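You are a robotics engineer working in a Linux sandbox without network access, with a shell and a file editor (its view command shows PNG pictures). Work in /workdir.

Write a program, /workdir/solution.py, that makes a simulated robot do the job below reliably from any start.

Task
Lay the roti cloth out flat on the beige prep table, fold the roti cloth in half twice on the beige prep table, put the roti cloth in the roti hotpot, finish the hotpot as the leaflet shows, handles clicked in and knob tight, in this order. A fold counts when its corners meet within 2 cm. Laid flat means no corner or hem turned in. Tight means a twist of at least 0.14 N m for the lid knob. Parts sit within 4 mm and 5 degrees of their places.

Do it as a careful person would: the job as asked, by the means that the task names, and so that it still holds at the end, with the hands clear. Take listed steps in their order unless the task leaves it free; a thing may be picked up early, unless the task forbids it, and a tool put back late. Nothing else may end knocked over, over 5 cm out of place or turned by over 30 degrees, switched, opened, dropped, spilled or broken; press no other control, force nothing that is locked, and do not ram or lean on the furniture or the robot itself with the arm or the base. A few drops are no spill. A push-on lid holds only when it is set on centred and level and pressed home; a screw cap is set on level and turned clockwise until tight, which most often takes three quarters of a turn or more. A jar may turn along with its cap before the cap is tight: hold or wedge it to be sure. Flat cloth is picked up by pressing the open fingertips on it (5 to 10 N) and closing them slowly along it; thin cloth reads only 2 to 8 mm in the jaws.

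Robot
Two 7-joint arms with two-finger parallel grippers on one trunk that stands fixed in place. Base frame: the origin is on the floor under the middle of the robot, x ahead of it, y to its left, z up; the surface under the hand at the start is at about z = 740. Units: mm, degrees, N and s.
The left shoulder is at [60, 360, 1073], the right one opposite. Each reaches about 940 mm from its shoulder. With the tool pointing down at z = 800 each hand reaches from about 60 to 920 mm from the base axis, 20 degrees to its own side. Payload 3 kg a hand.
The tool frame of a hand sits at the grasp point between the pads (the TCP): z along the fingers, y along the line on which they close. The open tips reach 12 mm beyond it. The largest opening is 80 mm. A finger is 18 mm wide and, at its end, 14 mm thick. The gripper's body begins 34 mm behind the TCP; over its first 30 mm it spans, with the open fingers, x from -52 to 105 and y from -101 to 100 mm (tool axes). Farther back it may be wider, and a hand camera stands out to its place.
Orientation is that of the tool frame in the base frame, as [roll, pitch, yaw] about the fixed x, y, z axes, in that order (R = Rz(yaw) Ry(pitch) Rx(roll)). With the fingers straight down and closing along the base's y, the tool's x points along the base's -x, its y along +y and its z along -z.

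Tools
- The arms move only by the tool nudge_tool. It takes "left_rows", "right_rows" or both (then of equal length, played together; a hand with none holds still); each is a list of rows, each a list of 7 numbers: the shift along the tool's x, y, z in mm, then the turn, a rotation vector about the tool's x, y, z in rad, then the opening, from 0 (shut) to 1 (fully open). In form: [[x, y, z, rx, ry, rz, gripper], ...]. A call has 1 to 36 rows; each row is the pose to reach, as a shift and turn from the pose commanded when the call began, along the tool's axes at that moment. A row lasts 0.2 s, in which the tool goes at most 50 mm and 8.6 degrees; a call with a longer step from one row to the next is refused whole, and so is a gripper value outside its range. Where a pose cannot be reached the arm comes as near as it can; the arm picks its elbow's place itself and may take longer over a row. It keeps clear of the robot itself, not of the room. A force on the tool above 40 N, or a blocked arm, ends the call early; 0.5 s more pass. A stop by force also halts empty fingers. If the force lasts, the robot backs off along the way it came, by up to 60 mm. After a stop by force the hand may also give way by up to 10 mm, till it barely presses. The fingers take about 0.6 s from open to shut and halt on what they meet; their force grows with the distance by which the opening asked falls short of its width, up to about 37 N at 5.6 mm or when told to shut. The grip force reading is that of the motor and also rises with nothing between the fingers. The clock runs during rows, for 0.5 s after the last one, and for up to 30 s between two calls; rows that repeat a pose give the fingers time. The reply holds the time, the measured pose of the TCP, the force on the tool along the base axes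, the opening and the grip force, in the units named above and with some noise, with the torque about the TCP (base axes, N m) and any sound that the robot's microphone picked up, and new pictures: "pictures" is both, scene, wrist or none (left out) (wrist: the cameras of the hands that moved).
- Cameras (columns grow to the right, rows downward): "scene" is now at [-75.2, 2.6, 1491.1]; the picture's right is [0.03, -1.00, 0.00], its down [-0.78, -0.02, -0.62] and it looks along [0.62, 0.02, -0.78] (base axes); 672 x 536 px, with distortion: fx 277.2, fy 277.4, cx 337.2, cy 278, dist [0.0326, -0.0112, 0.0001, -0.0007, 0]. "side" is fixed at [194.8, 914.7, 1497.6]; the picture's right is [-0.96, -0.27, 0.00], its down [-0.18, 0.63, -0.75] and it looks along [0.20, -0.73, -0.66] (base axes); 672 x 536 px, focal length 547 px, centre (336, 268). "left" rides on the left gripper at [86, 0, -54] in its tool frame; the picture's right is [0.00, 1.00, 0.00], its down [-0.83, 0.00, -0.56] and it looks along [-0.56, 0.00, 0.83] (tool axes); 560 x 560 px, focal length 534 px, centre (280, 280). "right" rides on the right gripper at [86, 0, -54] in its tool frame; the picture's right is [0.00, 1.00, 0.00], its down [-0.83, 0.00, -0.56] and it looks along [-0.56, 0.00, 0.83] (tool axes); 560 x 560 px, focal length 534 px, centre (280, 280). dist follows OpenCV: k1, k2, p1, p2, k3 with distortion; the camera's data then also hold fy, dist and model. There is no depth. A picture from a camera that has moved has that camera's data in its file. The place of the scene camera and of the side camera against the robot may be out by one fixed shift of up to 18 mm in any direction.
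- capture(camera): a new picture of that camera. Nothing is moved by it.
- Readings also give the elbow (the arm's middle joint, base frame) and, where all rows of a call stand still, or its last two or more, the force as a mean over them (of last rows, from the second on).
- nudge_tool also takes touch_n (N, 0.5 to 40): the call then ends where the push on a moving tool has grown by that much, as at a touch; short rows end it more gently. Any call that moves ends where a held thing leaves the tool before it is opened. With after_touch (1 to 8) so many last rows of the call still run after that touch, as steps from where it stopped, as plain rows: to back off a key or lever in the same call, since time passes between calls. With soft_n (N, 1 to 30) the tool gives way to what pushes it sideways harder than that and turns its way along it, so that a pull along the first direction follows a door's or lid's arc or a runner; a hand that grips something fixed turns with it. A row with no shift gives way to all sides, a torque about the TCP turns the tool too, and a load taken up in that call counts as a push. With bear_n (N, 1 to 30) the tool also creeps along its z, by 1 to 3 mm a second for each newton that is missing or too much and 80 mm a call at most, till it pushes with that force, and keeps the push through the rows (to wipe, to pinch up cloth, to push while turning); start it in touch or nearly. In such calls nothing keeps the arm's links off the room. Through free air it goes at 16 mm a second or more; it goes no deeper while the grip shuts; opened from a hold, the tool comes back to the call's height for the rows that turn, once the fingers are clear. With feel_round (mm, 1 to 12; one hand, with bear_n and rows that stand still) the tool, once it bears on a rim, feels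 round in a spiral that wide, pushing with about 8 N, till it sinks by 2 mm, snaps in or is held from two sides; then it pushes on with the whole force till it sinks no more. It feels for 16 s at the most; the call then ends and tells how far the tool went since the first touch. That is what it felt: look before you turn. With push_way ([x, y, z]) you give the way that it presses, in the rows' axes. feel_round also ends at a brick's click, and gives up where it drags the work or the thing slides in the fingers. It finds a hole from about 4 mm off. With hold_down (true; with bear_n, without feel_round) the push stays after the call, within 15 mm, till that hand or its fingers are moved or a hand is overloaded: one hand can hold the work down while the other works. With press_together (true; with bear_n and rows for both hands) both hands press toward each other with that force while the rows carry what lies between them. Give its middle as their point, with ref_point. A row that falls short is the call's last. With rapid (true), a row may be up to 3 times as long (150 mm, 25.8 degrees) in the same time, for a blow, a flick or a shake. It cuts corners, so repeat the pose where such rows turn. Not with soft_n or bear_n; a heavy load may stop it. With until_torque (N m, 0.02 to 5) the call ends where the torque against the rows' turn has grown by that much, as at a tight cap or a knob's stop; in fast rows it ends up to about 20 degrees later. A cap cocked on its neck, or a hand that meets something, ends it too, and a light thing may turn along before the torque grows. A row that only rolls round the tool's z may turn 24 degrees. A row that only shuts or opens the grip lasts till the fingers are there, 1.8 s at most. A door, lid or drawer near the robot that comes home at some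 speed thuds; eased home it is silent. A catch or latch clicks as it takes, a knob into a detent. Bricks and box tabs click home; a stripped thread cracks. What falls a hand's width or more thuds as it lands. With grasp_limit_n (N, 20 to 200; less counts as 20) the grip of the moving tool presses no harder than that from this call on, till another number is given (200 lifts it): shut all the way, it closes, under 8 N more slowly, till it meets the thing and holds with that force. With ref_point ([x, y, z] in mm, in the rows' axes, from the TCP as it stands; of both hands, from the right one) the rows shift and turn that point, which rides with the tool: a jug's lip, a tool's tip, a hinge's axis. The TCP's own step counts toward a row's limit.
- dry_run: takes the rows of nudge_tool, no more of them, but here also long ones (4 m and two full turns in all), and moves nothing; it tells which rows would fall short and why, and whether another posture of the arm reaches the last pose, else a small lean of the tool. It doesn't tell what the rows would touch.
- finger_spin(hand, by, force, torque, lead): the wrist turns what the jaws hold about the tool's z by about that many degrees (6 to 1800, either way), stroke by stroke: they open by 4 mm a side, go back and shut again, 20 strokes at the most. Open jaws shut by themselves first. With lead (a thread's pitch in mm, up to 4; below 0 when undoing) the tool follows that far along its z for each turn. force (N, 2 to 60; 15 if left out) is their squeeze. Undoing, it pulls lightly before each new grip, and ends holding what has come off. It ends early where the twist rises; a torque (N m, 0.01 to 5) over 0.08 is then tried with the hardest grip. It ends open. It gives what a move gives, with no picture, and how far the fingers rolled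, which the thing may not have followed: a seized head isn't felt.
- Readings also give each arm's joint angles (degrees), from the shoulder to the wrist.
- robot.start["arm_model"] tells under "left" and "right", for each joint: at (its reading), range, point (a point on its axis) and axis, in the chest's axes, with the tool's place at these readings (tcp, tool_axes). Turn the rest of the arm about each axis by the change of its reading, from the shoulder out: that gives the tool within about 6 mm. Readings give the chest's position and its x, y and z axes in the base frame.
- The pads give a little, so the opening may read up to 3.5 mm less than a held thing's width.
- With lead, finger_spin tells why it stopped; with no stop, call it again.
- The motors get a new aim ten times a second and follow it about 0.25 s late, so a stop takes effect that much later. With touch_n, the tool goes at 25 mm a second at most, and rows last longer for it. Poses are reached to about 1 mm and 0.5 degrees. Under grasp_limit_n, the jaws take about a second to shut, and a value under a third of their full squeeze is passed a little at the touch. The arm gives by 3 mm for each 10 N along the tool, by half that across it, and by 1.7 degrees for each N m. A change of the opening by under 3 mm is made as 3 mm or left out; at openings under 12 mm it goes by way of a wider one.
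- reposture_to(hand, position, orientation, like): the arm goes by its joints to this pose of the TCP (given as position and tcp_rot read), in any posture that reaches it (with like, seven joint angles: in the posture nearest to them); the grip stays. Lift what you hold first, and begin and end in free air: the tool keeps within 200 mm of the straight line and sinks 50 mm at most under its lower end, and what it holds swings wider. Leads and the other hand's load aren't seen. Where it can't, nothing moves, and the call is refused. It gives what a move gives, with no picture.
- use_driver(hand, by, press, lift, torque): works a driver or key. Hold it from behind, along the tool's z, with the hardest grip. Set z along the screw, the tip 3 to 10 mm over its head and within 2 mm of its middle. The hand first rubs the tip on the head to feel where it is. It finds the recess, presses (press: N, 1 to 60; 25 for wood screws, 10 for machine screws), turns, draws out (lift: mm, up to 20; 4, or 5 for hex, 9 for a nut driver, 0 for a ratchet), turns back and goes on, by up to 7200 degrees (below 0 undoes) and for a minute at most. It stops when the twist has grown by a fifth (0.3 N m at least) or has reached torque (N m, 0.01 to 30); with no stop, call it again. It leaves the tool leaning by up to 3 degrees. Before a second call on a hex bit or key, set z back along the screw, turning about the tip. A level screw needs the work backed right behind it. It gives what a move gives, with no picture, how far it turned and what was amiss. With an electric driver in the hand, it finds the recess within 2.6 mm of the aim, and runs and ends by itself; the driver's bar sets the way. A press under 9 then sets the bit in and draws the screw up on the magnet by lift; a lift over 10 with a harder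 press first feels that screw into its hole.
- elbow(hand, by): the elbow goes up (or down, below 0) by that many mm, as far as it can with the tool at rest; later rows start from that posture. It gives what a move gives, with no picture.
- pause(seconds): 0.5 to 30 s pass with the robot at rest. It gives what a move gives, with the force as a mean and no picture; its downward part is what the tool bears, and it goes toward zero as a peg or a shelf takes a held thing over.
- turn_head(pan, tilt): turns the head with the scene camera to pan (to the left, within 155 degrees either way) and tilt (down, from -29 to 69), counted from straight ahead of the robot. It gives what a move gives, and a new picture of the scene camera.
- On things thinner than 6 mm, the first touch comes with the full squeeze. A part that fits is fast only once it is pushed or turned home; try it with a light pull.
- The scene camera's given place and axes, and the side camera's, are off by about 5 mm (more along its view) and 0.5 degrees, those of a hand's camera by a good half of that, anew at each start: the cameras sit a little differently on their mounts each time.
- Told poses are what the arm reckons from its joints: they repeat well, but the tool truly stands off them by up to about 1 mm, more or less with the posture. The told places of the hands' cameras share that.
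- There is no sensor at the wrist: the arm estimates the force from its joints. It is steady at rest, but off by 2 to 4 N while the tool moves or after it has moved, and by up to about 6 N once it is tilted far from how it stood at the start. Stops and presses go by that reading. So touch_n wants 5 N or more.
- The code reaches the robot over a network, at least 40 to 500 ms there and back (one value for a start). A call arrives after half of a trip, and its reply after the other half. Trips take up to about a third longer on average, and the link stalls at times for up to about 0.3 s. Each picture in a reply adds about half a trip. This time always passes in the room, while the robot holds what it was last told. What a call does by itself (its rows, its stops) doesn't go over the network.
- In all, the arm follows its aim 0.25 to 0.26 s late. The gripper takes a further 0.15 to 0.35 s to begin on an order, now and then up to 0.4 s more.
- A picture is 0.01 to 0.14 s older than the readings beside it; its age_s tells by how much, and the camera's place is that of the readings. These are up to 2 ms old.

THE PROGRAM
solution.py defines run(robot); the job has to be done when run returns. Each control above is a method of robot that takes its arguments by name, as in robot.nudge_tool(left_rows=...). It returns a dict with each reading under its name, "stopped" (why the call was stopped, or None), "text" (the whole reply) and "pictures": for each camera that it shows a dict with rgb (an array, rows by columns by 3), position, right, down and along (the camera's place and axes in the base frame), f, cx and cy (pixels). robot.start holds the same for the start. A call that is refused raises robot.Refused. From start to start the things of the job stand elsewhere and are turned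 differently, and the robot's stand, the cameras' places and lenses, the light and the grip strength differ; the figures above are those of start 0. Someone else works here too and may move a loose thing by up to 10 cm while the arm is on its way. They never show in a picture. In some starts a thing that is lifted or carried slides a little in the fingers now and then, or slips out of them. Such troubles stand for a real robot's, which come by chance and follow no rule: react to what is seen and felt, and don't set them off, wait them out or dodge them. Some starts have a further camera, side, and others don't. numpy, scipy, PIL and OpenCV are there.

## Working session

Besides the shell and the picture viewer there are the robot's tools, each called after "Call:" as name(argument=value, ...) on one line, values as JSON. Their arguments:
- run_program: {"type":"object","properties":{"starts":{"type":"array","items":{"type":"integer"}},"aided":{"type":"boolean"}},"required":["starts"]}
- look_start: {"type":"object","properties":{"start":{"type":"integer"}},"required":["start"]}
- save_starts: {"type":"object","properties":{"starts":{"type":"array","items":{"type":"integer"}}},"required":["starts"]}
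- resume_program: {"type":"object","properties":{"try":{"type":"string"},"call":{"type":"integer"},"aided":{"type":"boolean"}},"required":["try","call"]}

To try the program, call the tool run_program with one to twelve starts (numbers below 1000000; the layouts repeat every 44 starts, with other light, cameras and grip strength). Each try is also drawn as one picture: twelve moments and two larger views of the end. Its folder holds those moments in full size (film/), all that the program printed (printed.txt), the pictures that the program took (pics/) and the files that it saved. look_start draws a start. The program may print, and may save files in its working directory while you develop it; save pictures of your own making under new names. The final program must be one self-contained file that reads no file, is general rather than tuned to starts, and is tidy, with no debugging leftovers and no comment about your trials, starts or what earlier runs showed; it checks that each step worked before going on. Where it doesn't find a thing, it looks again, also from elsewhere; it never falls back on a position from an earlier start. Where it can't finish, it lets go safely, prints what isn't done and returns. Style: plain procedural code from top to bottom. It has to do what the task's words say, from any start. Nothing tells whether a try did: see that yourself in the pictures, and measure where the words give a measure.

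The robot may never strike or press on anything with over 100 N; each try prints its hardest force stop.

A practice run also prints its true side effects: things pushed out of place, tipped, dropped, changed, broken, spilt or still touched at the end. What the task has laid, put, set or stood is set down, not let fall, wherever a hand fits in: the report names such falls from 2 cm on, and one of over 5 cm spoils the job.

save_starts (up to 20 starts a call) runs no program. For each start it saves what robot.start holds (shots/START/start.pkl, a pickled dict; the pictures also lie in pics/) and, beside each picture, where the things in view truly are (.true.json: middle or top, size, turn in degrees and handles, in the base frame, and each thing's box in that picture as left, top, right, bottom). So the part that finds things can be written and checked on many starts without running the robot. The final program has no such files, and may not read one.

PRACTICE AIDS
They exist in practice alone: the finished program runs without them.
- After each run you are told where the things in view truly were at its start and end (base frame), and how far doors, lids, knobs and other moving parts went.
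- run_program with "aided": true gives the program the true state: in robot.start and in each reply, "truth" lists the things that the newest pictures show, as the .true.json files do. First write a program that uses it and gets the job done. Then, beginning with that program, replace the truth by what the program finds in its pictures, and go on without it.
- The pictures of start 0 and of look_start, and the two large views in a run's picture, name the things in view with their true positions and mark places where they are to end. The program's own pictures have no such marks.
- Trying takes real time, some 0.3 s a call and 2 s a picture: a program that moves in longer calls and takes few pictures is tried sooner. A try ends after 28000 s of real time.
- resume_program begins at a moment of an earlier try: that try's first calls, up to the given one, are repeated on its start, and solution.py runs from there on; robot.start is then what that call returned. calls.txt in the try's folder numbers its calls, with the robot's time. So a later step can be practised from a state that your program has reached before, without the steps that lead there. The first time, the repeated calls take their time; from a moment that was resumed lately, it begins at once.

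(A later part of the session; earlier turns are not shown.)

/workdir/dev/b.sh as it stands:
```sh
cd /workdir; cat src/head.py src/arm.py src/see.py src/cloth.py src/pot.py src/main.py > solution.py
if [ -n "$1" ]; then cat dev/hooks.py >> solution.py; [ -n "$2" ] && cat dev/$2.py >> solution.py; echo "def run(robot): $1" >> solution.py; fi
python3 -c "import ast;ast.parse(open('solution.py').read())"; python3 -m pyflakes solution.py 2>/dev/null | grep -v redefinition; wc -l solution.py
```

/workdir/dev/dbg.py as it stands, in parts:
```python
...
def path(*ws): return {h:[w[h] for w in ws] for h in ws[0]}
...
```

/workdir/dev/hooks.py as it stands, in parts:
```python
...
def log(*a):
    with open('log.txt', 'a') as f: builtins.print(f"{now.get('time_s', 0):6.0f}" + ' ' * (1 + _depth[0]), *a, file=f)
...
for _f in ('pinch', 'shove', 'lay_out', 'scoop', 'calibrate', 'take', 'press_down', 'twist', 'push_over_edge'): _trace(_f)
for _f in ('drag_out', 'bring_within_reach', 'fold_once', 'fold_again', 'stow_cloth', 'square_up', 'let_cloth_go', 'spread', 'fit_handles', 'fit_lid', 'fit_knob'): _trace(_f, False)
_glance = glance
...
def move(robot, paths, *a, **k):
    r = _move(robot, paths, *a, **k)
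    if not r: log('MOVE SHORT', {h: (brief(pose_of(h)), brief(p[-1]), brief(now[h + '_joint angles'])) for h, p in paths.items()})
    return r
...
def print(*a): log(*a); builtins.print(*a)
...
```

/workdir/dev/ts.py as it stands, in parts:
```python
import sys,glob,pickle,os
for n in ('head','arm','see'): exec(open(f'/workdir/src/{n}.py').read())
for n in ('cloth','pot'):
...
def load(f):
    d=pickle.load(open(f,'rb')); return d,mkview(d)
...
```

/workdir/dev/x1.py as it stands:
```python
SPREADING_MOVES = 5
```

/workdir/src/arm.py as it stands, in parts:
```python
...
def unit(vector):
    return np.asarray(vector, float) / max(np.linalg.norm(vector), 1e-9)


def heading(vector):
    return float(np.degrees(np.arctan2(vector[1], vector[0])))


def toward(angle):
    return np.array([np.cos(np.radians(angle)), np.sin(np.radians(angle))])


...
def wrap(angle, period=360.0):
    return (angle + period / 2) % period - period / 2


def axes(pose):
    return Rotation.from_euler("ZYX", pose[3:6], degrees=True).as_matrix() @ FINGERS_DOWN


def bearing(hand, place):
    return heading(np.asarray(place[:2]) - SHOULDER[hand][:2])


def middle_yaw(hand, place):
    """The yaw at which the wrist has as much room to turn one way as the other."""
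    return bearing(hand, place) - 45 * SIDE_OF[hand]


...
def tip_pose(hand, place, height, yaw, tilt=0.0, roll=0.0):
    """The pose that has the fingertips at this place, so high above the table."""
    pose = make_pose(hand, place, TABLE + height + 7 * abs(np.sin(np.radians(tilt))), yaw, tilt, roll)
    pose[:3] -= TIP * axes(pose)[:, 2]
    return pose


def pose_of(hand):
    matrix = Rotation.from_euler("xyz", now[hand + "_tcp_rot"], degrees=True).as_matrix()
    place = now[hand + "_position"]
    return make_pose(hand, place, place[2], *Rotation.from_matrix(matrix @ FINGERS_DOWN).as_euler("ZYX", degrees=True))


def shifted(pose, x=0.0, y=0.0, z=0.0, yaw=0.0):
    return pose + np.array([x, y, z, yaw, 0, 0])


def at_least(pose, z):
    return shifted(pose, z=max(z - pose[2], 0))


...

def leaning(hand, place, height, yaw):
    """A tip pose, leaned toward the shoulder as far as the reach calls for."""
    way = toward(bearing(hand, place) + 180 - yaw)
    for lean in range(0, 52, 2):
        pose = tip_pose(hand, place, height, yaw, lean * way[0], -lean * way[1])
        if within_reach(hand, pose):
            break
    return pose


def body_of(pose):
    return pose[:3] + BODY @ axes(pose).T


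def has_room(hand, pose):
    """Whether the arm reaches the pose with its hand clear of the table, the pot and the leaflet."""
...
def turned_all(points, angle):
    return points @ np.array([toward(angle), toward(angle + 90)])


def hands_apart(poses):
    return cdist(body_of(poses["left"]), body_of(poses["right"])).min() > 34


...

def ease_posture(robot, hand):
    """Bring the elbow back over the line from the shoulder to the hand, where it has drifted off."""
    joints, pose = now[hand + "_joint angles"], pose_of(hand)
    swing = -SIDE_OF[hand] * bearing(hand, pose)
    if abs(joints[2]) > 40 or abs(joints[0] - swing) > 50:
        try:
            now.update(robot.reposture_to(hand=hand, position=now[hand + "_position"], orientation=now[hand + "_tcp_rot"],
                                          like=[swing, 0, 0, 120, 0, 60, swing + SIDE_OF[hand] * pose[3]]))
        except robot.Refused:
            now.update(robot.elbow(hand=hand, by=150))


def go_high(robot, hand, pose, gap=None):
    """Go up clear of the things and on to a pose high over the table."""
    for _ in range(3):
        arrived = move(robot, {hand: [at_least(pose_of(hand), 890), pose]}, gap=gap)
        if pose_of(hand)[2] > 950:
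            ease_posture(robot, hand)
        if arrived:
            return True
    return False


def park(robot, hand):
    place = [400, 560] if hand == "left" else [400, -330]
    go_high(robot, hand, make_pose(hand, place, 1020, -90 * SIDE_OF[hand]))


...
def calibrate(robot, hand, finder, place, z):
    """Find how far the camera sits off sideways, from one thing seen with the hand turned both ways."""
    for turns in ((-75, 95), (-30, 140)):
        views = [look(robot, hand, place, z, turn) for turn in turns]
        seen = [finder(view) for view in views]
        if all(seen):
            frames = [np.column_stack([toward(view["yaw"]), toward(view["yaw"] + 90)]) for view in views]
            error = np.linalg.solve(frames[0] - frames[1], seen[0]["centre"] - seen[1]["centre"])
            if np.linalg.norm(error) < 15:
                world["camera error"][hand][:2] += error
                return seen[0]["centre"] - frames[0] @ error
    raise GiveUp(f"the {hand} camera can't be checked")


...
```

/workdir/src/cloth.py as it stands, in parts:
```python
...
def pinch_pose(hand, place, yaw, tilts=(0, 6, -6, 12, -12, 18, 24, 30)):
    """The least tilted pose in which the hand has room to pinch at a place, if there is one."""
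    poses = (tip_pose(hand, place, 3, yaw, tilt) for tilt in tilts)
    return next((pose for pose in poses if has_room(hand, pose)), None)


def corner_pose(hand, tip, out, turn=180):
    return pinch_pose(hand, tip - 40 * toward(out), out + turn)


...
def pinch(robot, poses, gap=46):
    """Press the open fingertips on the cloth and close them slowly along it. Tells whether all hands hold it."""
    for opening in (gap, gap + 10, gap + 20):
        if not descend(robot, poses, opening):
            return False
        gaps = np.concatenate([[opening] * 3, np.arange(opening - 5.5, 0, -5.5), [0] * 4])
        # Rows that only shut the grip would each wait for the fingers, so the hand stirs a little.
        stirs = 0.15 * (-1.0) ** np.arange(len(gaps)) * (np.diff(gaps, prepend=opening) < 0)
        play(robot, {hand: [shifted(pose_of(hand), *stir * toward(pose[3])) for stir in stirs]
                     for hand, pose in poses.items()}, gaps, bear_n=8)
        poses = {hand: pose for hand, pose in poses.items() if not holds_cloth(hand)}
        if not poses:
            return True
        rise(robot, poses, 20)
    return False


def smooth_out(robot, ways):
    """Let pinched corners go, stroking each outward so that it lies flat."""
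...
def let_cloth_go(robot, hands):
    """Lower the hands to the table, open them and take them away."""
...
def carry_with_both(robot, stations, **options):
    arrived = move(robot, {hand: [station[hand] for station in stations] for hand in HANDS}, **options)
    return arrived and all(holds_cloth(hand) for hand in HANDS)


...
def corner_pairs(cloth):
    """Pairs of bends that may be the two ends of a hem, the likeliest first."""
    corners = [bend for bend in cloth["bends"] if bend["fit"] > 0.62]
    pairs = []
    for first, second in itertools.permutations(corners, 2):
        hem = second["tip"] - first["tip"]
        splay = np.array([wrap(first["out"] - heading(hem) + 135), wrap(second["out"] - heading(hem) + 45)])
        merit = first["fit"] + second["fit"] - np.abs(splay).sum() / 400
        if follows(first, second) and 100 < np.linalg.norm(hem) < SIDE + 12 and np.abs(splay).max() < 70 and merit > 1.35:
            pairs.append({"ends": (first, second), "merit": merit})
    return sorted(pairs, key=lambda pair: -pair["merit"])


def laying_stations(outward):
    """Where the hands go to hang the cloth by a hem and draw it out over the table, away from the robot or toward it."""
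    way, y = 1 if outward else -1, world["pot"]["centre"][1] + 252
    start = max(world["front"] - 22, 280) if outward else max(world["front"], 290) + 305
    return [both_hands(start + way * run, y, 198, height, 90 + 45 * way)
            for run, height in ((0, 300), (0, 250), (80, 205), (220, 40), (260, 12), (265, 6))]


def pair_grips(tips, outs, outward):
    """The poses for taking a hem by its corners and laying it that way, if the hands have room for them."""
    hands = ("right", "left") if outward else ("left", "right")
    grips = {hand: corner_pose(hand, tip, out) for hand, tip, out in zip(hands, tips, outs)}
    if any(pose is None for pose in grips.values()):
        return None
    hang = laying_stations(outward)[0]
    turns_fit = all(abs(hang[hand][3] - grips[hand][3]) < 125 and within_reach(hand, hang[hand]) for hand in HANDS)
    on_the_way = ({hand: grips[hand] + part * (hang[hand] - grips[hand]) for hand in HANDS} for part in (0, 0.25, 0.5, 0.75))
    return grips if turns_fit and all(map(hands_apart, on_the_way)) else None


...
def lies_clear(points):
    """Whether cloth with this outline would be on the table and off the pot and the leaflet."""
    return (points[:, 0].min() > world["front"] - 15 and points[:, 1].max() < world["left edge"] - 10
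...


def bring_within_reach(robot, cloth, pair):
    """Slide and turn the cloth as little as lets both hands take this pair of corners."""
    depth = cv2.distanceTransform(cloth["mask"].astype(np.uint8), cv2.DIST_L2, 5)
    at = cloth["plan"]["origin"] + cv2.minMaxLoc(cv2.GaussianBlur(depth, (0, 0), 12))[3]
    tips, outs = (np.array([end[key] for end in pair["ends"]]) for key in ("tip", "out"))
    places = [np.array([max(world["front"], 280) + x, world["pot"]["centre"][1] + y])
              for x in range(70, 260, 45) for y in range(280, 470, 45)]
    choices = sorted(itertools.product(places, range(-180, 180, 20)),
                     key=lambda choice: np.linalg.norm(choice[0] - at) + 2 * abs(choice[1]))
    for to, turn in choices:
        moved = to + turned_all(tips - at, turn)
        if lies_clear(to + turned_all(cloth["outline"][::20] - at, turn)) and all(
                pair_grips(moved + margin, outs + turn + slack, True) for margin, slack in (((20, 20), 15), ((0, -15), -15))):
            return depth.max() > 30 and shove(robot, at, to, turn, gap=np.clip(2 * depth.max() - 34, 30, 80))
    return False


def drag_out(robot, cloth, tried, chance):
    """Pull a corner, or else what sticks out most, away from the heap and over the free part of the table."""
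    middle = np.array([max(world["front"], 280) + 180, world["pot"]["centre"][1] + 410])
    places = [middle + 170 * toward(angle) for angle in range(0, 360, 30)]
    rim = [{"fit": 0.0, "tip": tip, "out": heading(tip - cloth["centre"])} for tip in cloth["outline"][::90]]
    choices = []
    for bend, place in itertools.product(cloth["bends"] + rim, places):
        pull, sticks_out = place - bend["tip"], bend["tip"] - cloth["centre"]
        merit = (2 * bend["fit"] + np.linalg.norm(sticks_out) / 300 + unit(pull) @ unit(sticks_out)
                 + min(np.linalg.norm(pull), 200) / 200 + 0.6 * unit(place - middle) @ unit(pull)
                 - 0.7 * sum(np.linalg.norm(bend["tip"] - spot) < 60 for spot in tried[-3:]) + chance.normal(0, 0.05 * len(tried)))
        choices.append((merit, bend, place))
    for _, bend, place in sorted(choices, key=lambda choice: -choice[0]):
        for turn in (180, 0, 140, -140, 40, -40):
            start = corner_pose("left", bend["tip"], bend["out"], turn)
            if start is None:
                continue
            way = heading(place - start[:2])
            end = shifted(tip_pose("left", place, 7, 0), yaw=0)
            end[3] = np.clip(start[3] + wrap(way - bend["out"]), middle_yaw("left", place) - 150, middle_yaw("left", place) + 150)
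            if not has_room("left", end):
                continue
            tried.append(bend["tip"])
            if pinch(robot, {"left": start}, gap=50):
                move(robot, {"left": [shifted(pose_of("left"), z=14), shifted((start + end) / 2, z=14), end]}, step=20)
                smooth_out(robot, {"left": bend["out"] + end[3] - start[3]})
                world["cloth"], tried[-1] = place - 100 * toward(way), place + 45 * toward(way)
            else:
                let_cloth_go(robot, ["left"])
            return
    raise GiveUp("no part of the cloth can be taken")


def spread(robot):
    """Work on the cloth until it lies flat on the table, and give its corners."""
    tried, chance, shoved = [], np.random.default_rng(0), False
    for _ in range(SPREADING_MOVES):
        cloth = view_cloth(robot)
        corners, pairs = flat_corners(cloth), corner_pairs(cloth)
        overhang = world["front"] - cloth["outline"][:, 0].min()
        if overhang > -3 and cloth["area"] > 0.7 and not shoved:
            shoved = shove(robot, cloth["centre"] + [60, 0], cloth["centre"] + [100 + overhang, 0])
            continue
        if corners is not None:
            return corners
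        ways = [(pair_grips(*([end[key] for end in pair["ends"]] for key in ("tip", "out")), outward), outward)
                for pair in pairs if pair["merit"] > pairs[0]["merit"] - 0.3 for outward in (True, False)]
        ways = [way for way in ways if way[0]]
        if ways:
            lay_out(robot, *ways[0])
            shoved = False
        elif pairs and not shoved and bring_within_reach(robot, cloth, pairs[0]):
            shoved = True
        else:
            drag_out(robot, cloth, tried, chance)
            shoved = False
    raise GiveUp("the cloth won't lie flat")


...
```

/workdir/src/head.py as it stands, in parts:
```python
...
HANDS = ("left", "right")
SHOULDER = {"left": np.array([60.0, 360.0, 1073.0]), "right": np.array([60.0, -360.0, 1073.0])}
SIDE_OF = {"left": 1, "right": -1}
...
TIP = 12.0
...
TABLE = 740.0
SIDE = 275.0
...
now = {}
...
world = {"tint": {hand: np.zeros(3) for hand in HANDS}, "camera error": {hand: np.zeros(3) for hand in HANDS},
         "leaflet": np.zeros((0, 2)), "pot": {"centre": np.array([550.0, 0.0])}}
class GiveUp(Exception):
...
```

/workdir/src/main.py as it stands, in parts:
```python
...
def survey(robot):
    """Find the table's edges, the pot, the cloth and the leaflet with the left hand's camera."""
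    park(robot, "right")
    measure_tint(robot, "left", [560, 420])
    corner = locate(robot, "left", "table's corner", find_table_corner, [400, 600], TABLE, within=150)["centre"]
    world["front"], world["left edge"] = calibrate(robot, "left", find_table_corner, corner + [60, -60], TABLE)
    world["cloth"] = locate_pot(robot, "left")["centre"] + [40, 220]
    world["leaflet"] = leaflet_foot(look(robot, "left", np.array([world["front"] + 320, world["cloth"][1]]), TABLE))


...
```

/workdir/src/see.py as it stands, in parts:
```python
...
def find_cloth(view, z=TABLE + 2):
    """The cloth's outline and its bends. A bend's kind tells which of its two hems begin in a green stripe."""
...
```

```bash
cd /workdir; cat > dev/ed.py <<'E'
def sub(f,a,b):
    f='/workdir/src/'+f+'.py' if '/' not in f else f
    s=open(f).read(); assert s.count(a)==1,(f,s.count(a),a); open(f,'w').write(s.replace(a,b))
def func(f,name,new):
    import re
    f='/workdir/src/'+f+'.py'; s=open(f).read()
    m=re.search(r'^def '+name+r'\(.*?(?=^def |^# -----|\Z)',s,re.S|re.M); assert m,name
    open(f,'w').write(s[:m.start()]+(new.strip('\n')+'\n\n\n' if new else '')+s[m.end():])
E
python3 - <<'E'
import sys; sys.path.insert(0,'dev')
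from ed import *
func('arm','within_reach','''
def stretch_of(hand, pose):
    """How far the wrist is from the shoulder."""
    fingers = axes(pose)[:, 2]
    wrist = pose[:3] - 207 * fingers - SHOULDER[hand]
    along = wrist @ fingers
    return np.hypot(np.linalg.norm(wrist - along * fingers) - 88, along)


def within_reach(hand, pose):
    return 270 < stretch_of(hand, pose) < 698 and abs(pose[3] - middle_yaw(hand, pose)) < 152
''')
func('arm','leaning','''
def leaning(hand, place, height, yaw):
    """A tip pose, leaned toward the shoulder or away from it as far as the reach calls for."""
    way = toward(bearing(hand, place) - yaw) * np.sign(500 - np.linalg.norm(place - SHOULDER[hand][:2]))
    for lean in range(0, 52, 2):
        pose = tip_pose(hand, place, height, yaw, lean * way[0], -lean * way[1])
        if 272 < stretch_of(hand, pose) < 696:
            break
    return pose
''')
func('arm','ease_posture','''
def repose(robot, hand, pose):
    """Go to a pose by the joints, with the elbow over the line from the shoulder to the hand."""
    swing = -SIDE_OF[hand] * bearing(hand, pose)
    orientation = Rotation.from_matrix(axes(pose)).as_euler("xyz", degrees=True)
    try:
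        now.update(robot.reposture_to(hand=hand, position=pose[:3].tolist(), orientation=orientation.tolist(),
                                      like=[swing, 0, 0, 120, 0, 60, swing + SIDE_OF[hand] * float(pose[3])]))
    except robot.Refused:
        return False
    return True
''')
func('arm','go_high','''
def go_high(robot, hand, pose, gap=None):
    """Go up clear of the things and on to a pose high over the table, and end with the elbow up."""
    for _ in range(3):
        arrived = move(robot, {hand: [at_least(pose_of(hand), 890), pose]}, gap=gap)
        joints = now[hand + "_joint angles"]
        if arrived and abs(joints[2]) < 50 and abs(joints[4]) < 90:
            return True
        if pose_of(hand)[2] > 870 and repose(robot, hand, pose) or arrived:
            return True
    return False
''')
sub('arm','for turns in ((-75, 95), (-30, 140))','for turns in ((-70, 100), (-20, 150))')
sub('cloth','stirs = 0.15 *','stirs = 0.3 *')
func('cloth','corner_pose','''
def corner_pose(hand, tip, out, turn, inset=40):
    return pinch_pose(hand, tip - inset * toward(out), out + turn)
''')
func('cloth','laying_stations','''
def laying_stations(hand, outward, turn):
    """Where a hand goes to hang the cloth by a corner and draw it over the table, away from the robot or toward it."""
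    way, (near, right) = 1 if outward else -1, world["spot"]
    start, y = near - 40 if outward else near + 290, right + 38 + 198 * (hand == "left")
    out = SIDE_OF[hand] * (90 - 45 * way)
    return [leaning(hand, [start + way * run, y], height, out + turn)
            for run, height in ((0, 300), (0, 250), (80, 205), (220, 40), (260, 12), (265, 6))], out


def choose_spot():
    """The near right corner of where the cloth is to lie: left of the pot, and as far out as the leaflet lets it."""
    for near in np.arange(max(world["front"] + 18, 385), world["front"] + 17, -10):
        world["spot"] = np.array([near, world["pot"]["centre"][1] + 214])
        far_hem = world["spot"] + [[SIDE + 10, y] for y in range(0, 275, 25)]
        if lies_clear(far_hem) and all(has_room(hand, laying_stations(hand, True, 180)[0][-1]) for hand in HANDS):
            return
''')
func('cloth','pair_grips','''
def plan_laying(tips, outs, outward):
    """For each hand its grip on a corner of a hem, its stations and its corner's last heading, if there is room for all."""
    choices = {}
    for hand, tip, out in zip(("right", "left") if outward else ("left", "right"), tips, outs):
        choices[hand] = []
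        for turn in (180, 0):
            start = corner_pose(hand, tip, out, turn)
            if start is not None:
                stations, last_out = laying_stations(hand, outward, turn)
                if abs(stations[0][3] - start[3]) < 140 and within_reach(hand, stations[0]) and has_room(hand, stations[-1]):
                    choices[hand].append({"grip": start, "stations": stations, "out": last_out})
        if not choices[hand]:
            return None
    for both in itertools.product(*choices.values()):
        plan = dict(zip(choices, both))
        if all(hands_apart({hand: (1 - part) * plan[hand]["grip"] + part * plan[hand]["stations"][0] for hand in HANDS})
               for part in (0, 0.25, 0.5, 0.75, 1)):
            return plan
    return None
''')
func('cloth','lay_out','''
def lay_out(robot, plan):
    if not pinch(robot, {hand: plan[hand]["grip"] for hand in HANDS}):
        return let_cloth_go(robot, HANDS)
    stations = [{hand: plan[hand]["stations"][index] for hand in HANDS} for index in range(len(plan["left"]["stations"]))]
    lifted = {hand: shifted(pose_of(hand), z=50) for hand in HANDS}
    halfway = {hand: at_least((lifted[hand] + stations[0][hand]) / 2, TABLE + 260) for hand in HANDS}
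    world["cloth"] = world["spot"] + SIDE / 2
    if carry_with_both(robot, [lifted, halfway, stations[0]], step=35, hold=4) and carry_with_both(robot, stations[1:], step=25):
        smooth_out(robot, {hand: plan[hand]["out"] for hand in HANDS})
        park(robot, "right")
    else:
        let_cloth_go(robot, HANDS)
''')
sub('cloth','''pair_grips(moved + margin, outs + turn + slack, True) for margin, slack in (((20, 20), 15), ((0, -15), -15))''','''plan_laying(moved + margin, outs + turn + slack, True) for margin, slack in (((10, 10), 8), ((-5, -8), -8))''')
sub('cloth','''    places = [np.array([max(world["front"], 280) + x, world["pot"]["centre"][1] + y])
              for x in range(70, 260, 45) for y in range(280, 470, 45)]''','''    places = [world["spot"] + [x, y] for x in range(30, 220, 35) for y in range(60, 250, 35)]''')
func('cloth','drag_out','''
def drag_out(robot, cloth, tried, chance):
    """Pull a corner, or else what sticks out most, away from the heap and over the free part of the table."""
    middle = world["spot"] + [150, 190]
    places = [np.maximum(middle + 160 * toward(angle), [world["front"] + 75, 0]) for angle in range(0, 360, 30)]
    rim = [{"fit": 0.0, "tip": tip, "out": heading(tip - cloth["centre"])} for tip in cloth["outline"][::90]]
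    choices = []
    for bend, place in itertools.product(cloth["bends"] + rim, places):
        pull, sticks_out = place - bend["tip"], bend["tip"] - cloth["centre"]
        merit = (2 * bend["fit"] + np.linalg.norm(sticks_out) / 300 + unit(pull) @ unit(sticks_out)
                 + min(np.linalg.norm(pull), 200) / 200 + 0.6 * unit(place - middle) @ unit(pull)
                 - 0.7 * sum(np.linalg.norm(bend["tip"] - spot) < 60 for spot in tried[-3:]) + chance.normal(0, 0.05 * len(tried)))
        choices.append((merit, bend, place))
    for _, bend, place in sorted(choices, key=lambda choice: -choice[0]):
        starts = (corner_pose("left", bend["tip"], bend["out"], turn, inset)
                  for inset in (40, 60) for turn in (180, 0, 150, -150, 30, -30))
        start = next((pose for pose in starts if pose is not None), None)
        if start is None:
            continue
        way, wrist = heading(place - start[:2]), middle_yaw("left", place)
        end = leaning("left", place, 7, np.clip(start[3] + wrap(way - bend["out"]), wrist - 145, wrist + 145))
        if not has_room("left", end):
            continue
        tried.append(bend["tip"])
        if not pinch(robot, {"left": start}, gap=50):
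            return let_cloth_go(robot, ["left"])
        move(robot, {"left": [shifted(pose_of("left"), z=14), shifted((start + end) / 2, z=14), end]}, step=20)
        smooth_out(robot, {"left": bend["out"] + end[3] - start[3]})
        world["cloth"], tried[-1] = place - 100 * toward(way), place + 45 * toward(way)
        return
    raise GiveUp("no part of the cloth can be taken")
''')
sub('cloth','''        ways = [(pair_grips(*([end[key] for end in pair["ends"]] for key in ("tip", "out")), outward), outward)
                for pair in pairs if pair["merit"] > pairs[0]["merit"] - 0.3 for outward in (True, False)]
        ways = [way for way in ways if way[0]]
        if ways:
            lay_out(robot, *ways[0])''','''        plans = (plan_laying(pair["tips"], pair["outs"], outward)
                 for pair in pairs if pair["merit"] > pairs[0]["merit"] - 0.3 for outward in (True, False))
        plan = next(filter(None, plans), None)
        if plan:
            lay_out(robot, plan)''')
sub('cloth','''pairs.append({"ends": (first, second), "merit": merit})''','''pairs.append({"tips": np.array([first["tip"], second["tip"]]), "outs": np.array([first["out"], second["out"]]), "merit": merit})''')
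sub('cloth','''    tips, outs = (np.array([end[key] for end in pair["ends"]]) for key in ("tip", "out"))
''','')
sub('cloth','moved = to + turned_all(tips - at, turn)','moved = to + turned_all(pair["tips"] - at, turn)')
sub('cloth','outs + turn + slack','pair["outs"] + turn + slack')
sub('main','''world["cloth"][1]]), TABLE))''','''world["cloth"][1]]), TABLE))
    choose_spot()''')
sub('dev/hooks.py',"'ends'","'stations'")
E
cat > dev/t5.py <<'E'
exec(open('/workdir/dev/ts.py').read().split("if __name__")[0])
import time
def shove(robot,at,to,turn,gap): print('   shove',at,to,turn); return True
for f in sys.argv[1:]:
    d,v=load(glob.glob(f)[0]); world.update(d['world']); c=find_cloth(v); choose_spot()
    print(f,world['spot'].round(),[has_room(h,laying_stations(h,True,180)[0][-1]) for h in HANDS])
    for p in corner_pairs(c):
        t=time.time()
        print(' pair',np.round(p['tips']).tolist(),round(p['merit'],2),[plan_laying(p['tips'],p['outs'],o) is not None for o in (True,False)],bring_within_reach(None,c,p),round(time.time()-t,1))
E
python3 dev/t5.py 'runs/058_start0/012*' 'runs/058_start0/013*' 'runs/058_start16/009*' 'runs/058_start16/010*' 'runs/058_start16/013*' 'runs/058_start3/011*'
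```

```text
runs/058_start0/012* [385. 124.] [True, True]
 pair [[620.0, 314.0], [536.0, 523.0]] 1.74 [False, False] False 3.5
 pair [[463.0, 206.0], [620.0, 314.0]] 1.53 [False, False] False 3.0
runs/058_start0/013* [385. 124.] [True, True]
 pair [[449.0, 96.0], [654.0, 233.0]] 1.78 [False, False] False 2.6
 pair [[654.0, 233.0], [513.0, 461.0]] 1.77 [False, False] False 2.9
runs/058_start16/009* [413. 234.] [True, np.False_]
 pair [[507.0, 352.0], [637.0, 453.0]] 1.98 [False, False] False 2.3
runs/058_start16/010* [413. 234.] [True, np.False_]
 pair [[475.0, 451.0], [715.0, 330.0]] 1.97 [False, False] False 2.1
runs/058_start16/013* [413. 234.] [True, np.False_]
 pair [[411.0, 419.0], [632.0, 267.0]] 1.99 [False, False] False 1.7
 pair [[632.0, 267.0], [796.0, 477.0]] 1.98 [False, False] False 1.7
runs/058_start3/011* [414. 184.] [True, True]
 pair [[431.0, 261.0], [688.0, 181.0]] 1.94 [False, False] False 1.8
 pair [[688.0, 181.0], [708.0, 446.0]] 1.63 [False, False] False 1.8
```

```bash
cd /workdir; cat > dev/t6.py <<'E'
exec(open('/workdir/dev/ts.py').read().split("if __name__")[0])
np.set_printoptions(precision=0,suppress=True)
d,v=load(glob.glob('runs/058_start0/013*')[0]); world.update(d['world']); c=find_cloth(v); choose_spot()
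p=corner_pairs(c)[0]
for h,t,o in zip(('right','left'),p['tips'],p['outs']):
    for turn in (180,0):
        st=laying_stations(h,True,turn)[0]; print(h,turn,corner_pose(h,t,o,turn),st[0],st[-1],within_reach(h,st[0]),has_room(h,st[-1]))
a=laying_stations('right',True,180)[0][0]
for turn in (180,0):
    b=laying_stations('left',True,turn)[0][0]; print(cdist(body_of(a),body_of(b)).min())
d,v=load(glob.glob('runs/058_start16/013*')[0]); world.update(d['world']); choose_spot()
for s in laying_stations('right',True,180)[0]: print(s,stretch_of('right',s),body_of(s)[:,2].min())
E
python3 dev/t6.py
```

```text
right 180 [457. 138. 756.  78.  12.   0.] [ 345.  162. 1052.  135.   -0.    0.] [610. 162. 758. 135.   0.   0.] True True
right 0 None [ 345.  162. 1052.  -45.    0.   -0.] [610. 162. 758. -45.  -0.  -0.] True True
left 180 None [ 345.  360. 1052. -135.   -1.   -1.] [ 610.  360.  758. -135.    0.   -0.] True True
left 0 [620. 254. 755. -31.   0.   0.] [ 345.  360. 1052.   45.    1.    1.] [610. 360. 758.  45.  -0.   0.] True True
25.508476944602826
24.150162743220726
[ 373.  272. 1052.  135.   -0.    0.] 644.7574291691817 1086.0
[ 373.  272. 1002.  135.   -0.    0.] 632.1488293660381 1036.0
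[453. 272. 957. 135.  -0.   0.] 662.5501357467455 991.0
[591. 270. 792. 135.  -1. -14.] 695.8325207046755 800.4618295900859
[629. 268. 763. 135.  -1. -28.] 693.3992900407668 745.8425482500334
[634. 268. 757. 135.  -1. -30.] 694.7512961727979 736.0437126451933
```

```bash
cd /workdir; python3 - <<'E'
import sys; sys.path.insert(0,'dev')
from ed import *
sub('arm','.min() > 34','.min() > 20')
sub('cloth','world["front"] + 17, -10)','world["front"] - 50, -10)')
sub('cloth','''    middle = world["spot"] + [150, 190]''','''    middle = np.array([max(world["spot"][0], world["front"]) + 150, world["spot"][1] + 190])''')
E
python3 dev/t5.py 'runs/058_start0/012*' 'runs/058_start0/013*' 'runs/058_start16/009*' 'runs/058_start16/010*' 'runs/058_start16/013*' 'runs/058_start3/011*'
```

```text
runs/058_start0/012* [385. 124.] [True, True]
   shove [553.82929518 394.02913304] [450.        323.7004322] 0
 pair [[620.0, 314.0], [536.0, 523.0]] 1.74 [False, False] True 0.2
   shove [553.82929518 394.02913304] [555.        358.7004322] 40
 pair [[463.0, 206.0], [620.0, 314.0]] 1.53 [False, False] True 0.2
runs/058_start0/013* [385. 124.] [True, True]
   shove [520.93591488 302.18573793] [485.        288.7004322] 60
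 pair [[449.0, 96.0], [654.0, 233.0]] 1.78 [False, False] True 0.9
   shove [520.93591488 302.18573793] [450.        288.7004322] 0
 pair [[654.0, 233.0], [513.0, 461.0]] 1.77 [False, False] True 0.1
runs/058_start16/009* [383. 234.] [True, True]
 pair [[507.0, 352.0], [637.0, 453.0]] 1.98 [False, False] False 2.4
runs/058_start16/010* [383. 234.] [True, True]
   shove [650.6663874  454.93351385] [552.66461981 399.26092902] 80
 pair [[475.0, 451.0], [715.0, 330.0]] 1.97 [False, False] True 0.8
runs/058_start16/013* [383. 234.] [True, True]
 pair [[411.0, 419.0], [632.0, 267.0]] 1.99 [False, False] False 1.0
 pair [[632.0, 267.0], [796.0, 477.0]] 1.98 [False, False] False 1.1
runs/058_start3/011* [414. 184.] [True, True]
   shove [577.1289781  334.72973664] [549.09756898 384.36047883] 60
 pair [[431.0, 261.0], [688.0, 181.0]] 1.94 [False, False] True 1.2
 pair [[688.0, 181.0], [708.0, 446.0]] 1.63 [False, False] False 1.8
```

```bash
cd /workdir; cat > dev/t6.py <<'E'
exec(open('/workdir/dev/ts.py').read().split("if __name__")[0])
np.set_printoptions(precision=0,suppress=True)
d,v=load(glob.glob('runs/058_start16/013*')[0]); world.update(d['world']); c=find_cloth(v); choose_spot()
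p=corner_pairs(c)[0]; at=c['centre']
for turn in (20,40,60):
  for to in ([540,380],[560,400]):
    tips=to+turned_all(p['tips']-at,turn); outs=p['outs']+turn
    print(turn,to,tips.ravel(),outs,lies_clear(to+turned_all(c['outline'][::20]-at,turn)),plan_laying(tips,outs,True) is not None)
    a=corner_pose('right',tips[0],outs[0],180); b=corner_pose('left',tips[1],outs[1],0); A=laying_stations('right',True,180)[0][0]; B=laying_stations('left',True,0)[0][0]
    print('   ',a,b,A,B,[round(cdist(body_of(a+k*(A-a)),body_of(b+k*(B-b))).min()) for k in (0,.25,.5,.75,1)] if a is not None and b is not None else '')
E
python3 dev/t6.py
```

```text
20 [540, 380] [360. 302. 619. 234.] [-153.  -61.] False False
    [396. 320. 755.  27.   0.   0.] [600. 269. 755. -61.   0.   0.] [ 343.  272. 1052.  135.   -0.    0.] [ 343.  470. 1052.   45.    0.   -0.] [40, 4, 12, 12, 24]
20 [560, 400] [380. 322. 639. 254.] [-153.  -61.] True False
    [415. 340. 756.  27.  -6.   0.] [620. 289. 755. -61.   0.   0.] [ 343.  272. 1052.  135.   -0.    0.] [ 343.  470. 1052.   45.    0.   -0.] [45, 6, 10, 11, 24]
40 [540, 380] [398. 245. 665. 270.] [-133.  -41.] True False
    [425. 274. 755.  47.   0.   0.] [634. 296. 755. -41.   0.   0.] [ 343.  272. 1052.  135.   -0.    0.] [ 343.  470. 1052.   45.    0.   -0.] [40, 6, 14, 11, 24]
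40 [560, 400] [418. 265. 685. 290.] [-133.  -41.] True False
    [445. 294. 755.  47.   0.   0.] [654. 316. 755. -41.   0.   0.] [ 343.  272. 1052.  135.   -0.    0.] [ 343.  470. 1052.   45.    0.   -0.] [40, 6, 14, 11, 24]
60 [540, 380] [452. 205. 695. 319.] [-113.  -21.] True False
    [468. 241. 755.  67.   0.   0.] [657. 334. 755. -21.   0.   0.] [ 343.  272. 1052.  135.   -0.    0.] [ 343.  470. 1052.   45.    0.   -0.] [40, 13, 2, 6, 24]
60 [560, 400] [472. 225. 715. 339.] [-113.  -21.] True False
    [488. 261. 755.  67.   0.   0.] [677. 354. 755. -21.   0.   0.] [ 343.  272. 1052.  135.   -0.    0.] [ 343.  470. 1052.   45.    0.   -0.] [40, 13, 2, 6, 24]
```

```bash
cd /workdir; python3 - <<'E'
import sys; sys.path.insert(0,'dev')
from ed import *
func('cloth','plan_laying','''
def lifting_stations(start, end):
    """Stations for both hands from the table up to where they hang the cloth; the hem between them turns as a whole."""
    hems = [poses["left"][:2] - poses["right"][:2] for poses in (start, end)]
    spans, stations = np.linalg.norm(hems, axis=1), []
    for part, height in ((0, 50), (0.2, 130), (0.4, 200), (0.6, 250), (0.8, 280), (1, 300)):
        poses = {hand: at_least(start[hand] + part * (end[hand] - start[hand]), TABLE + TIP + height) for hand in HANDS}
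        middle = (poses["left"][:2] + poses["right"][:2]) / 2
        hem = np.interp(part, [0, 0.4], spans) * toward(heading(hems[0]) + part * wrap(heading(hems[1]) - heading(hems[0])))
        for hand in HANDS:
            poses[hand][:2] = middle + SIDE_OF[hand] * hem / 2
        stations.append(poses)
    return stations


def plan_laying(tips, outs, outward):
    """The grips on the two corners of a hem and the hands' stations for laying the cloth, if there is room for all."""
    choices = {}
    for hand, tip, out in zip(("right", "left") if outward else ("left", "right"), tips, outs):
        choices[hand], aside = [], 15 * SIDE_OF[hand] * (1 if outward else -1)
        for turn in (180, 0, 180 + aside, aside):
            start = corner_pose(hand, tip, out, turn)
            if start is not None:
                stations, last_out = laying_stations(hand, outward, turn)
                if abs(stations[0][3] - start[3]) < 140 and within_reach(hand, stations[0]) and has_room(hand, stations[-1]):
                    choices[hand].append({"grips": start, "lay": stations, "outs": last_out})
        if not choices[hand]:
            return None
    for left, right in itertools.product(choices["left"], choices["right"]):
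        plan = {key: {"left": left[key], "right": right[key]} for key in ("grips", "outs")}
        plan["lay"] = [dict(zip(HANDS, poses)) for poses in zip(left["lay"], right["lay"])]
        plan["lift"] = lifting_stations(plan["grips"], plan["lay"][0])
        if all(hands_apart(poses) and all(has_room(hand, poses[hand]) for hand in HANDS) for poses in plan["lift"]):
            return plan
    return None
''')
func('cloth','lay_out','''
def lay_out(robot, plan):
    if not pinch(robot, plan["grips"]):
        return let_cloth_go(robot, HANDS)
    world["cloth"] = world["spot"] + SIDE / 2
    if carry_with_both(robot, plan["lift"], step=35, hold=4) and carry_with_both(robot, plan["lay"][1:], step=25):
        smooth_out(robot, plan["outs"])
        park(robot, "right")
    else:
        let_cloth_go(robot, HANDS)
''')
sub('arm','return 270 < stretch_of(hand, pose) < 698','return 255 < stretch_of(hand, pose) < 698')
sub('dev/hooks.py',"'stations'","'lay', 'lift'")
E
python3 dev/t5.py 'runs/058_start0/012*' 'runs/058_start0/013*' 'runs/058_start16/009*' 'runs/058_start16/010*' 'runs/058_start16/013*' 'runs/058_start3/011*'  'runs/058_start3/010*'
```

```text
runs/058_start0/012* [385. 124.] [True, True]
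   shove [553.82929518 394.02913304] [520.        323.7004322] -20
 pair [[620.0, 314.0], [536.0, 523.0]] 1.74 [False, False] True 0.3
   shove [553.82929518 394.02913304] [555.        358.7004322] 0
 pair [[463.0, 206.0], [620.0, 314.0]] 1.53 [True, False] True 0.1
runs/058_start0/013* [385. 124.] [True, True]
   shove [520.93591488 302.18573793] [520.        288.7004322] 0
 pair [[449.0, 96.0], [654.0, 233.0]] 1.78 [True, False] True 0.1
   shove [520.93591488 302.18573793] [450.        288.7004322] 0
 pair [[654.0, 233.0], [513.0, 461.0]] 1.77 [False, False] True 0.2
runs/058_start16/009* [383. 234.] [True, True]
 pair [[507.0, 352.0], [637.0, 453.0]] 1.98 [False, False] False 3.2
runs/058_start16/010* [383. 234.] [True, True]
   shove [650.6663874  454.93351385] [587.66461981 364.26092902] 20
 pair [[475.0, 451.0], [715.0, 330.0]] 1.97 [False, False] True 0.3
runs/058_start16/013* [383. 234.] [True, True]
   shove [612.76006272 424.93478167] [587.66461981 364.26092902] 20
 pair [[411.0, 419.0], [632.0, 267.0]] 1.99 [False, False] True 0.2
   shove [612.76006272 424.93478167] [552.66461981 399.26092902] -40
 pair [[632.0, 267.0], [796.0, 477.0]] 1.98 [False, False] True 0.3
runs/058_start3/011* [414. 184.] [True, True]
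   shove [577.1289781  334.72973664] [584.09756898 349.36047883] 0
 pair [[431.0, 261.0], [688.0, 181.0]] 1.94 [True, False] True 0.1
   shove [577.1289781  334.72973664] [549.09756898 349.36047883] -40
 pair [[688.0, 181.0], [708.0, 446.0]] 1.63 [False, False] True 0.4
runs/058_start3/010* [414. 184.] [True, True]
   shove [468.47095475 447.01575178] [479.09756898 419.36047883] 0
 pair [[430.0, 272.0], [535.0, 510.0]] 1.58 [True, False] True 0.1
```

```bash
cd /workdir; python3 - <<'E'
import sys; sys.path.insert(0,'dev')
from ed import *
sub('cloth','''        plans = (plan_laying(pair["tips"], pair["outs"], outward)
                 for pair in pairs if pair["merit"] > pairs[0]["merit"] - 0.3 for outward in (True, False))
''','''        plans = (plan_laying(pair["tips"], pair["outs"], outward) for outward in (True, False) for pair in pairs)
''')
sub('cloth','''elif pairs and not shoved and bring_within_reach(robot, cloth, pairs[0]):''','''elif not shoved and any(bring_within_reach(robot, cloth, pair) for pair in pairs):''')
sub('cloth','''    return sorted(pairs, key=lambda pair: -pair["merit"])''','''    pairs.sort(key=lambda pair: -pair["merit"])
    return [pair for pair in pairs if pair["merit"] > pairs[0]["merit"] - 0.3]''')
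sub('dev/hooks.py',"if not r: log('MOVE SHORT'","if not r and not now['stopped']: log('MOVE SHORT'")
E
echo "SPREADING_MOVES = 6" > dev/x1.py; sh dev/b.sh "dev(robot, lambda r: (survey(r), spread(r)))" x1
```

```text
1198 solution.py
```

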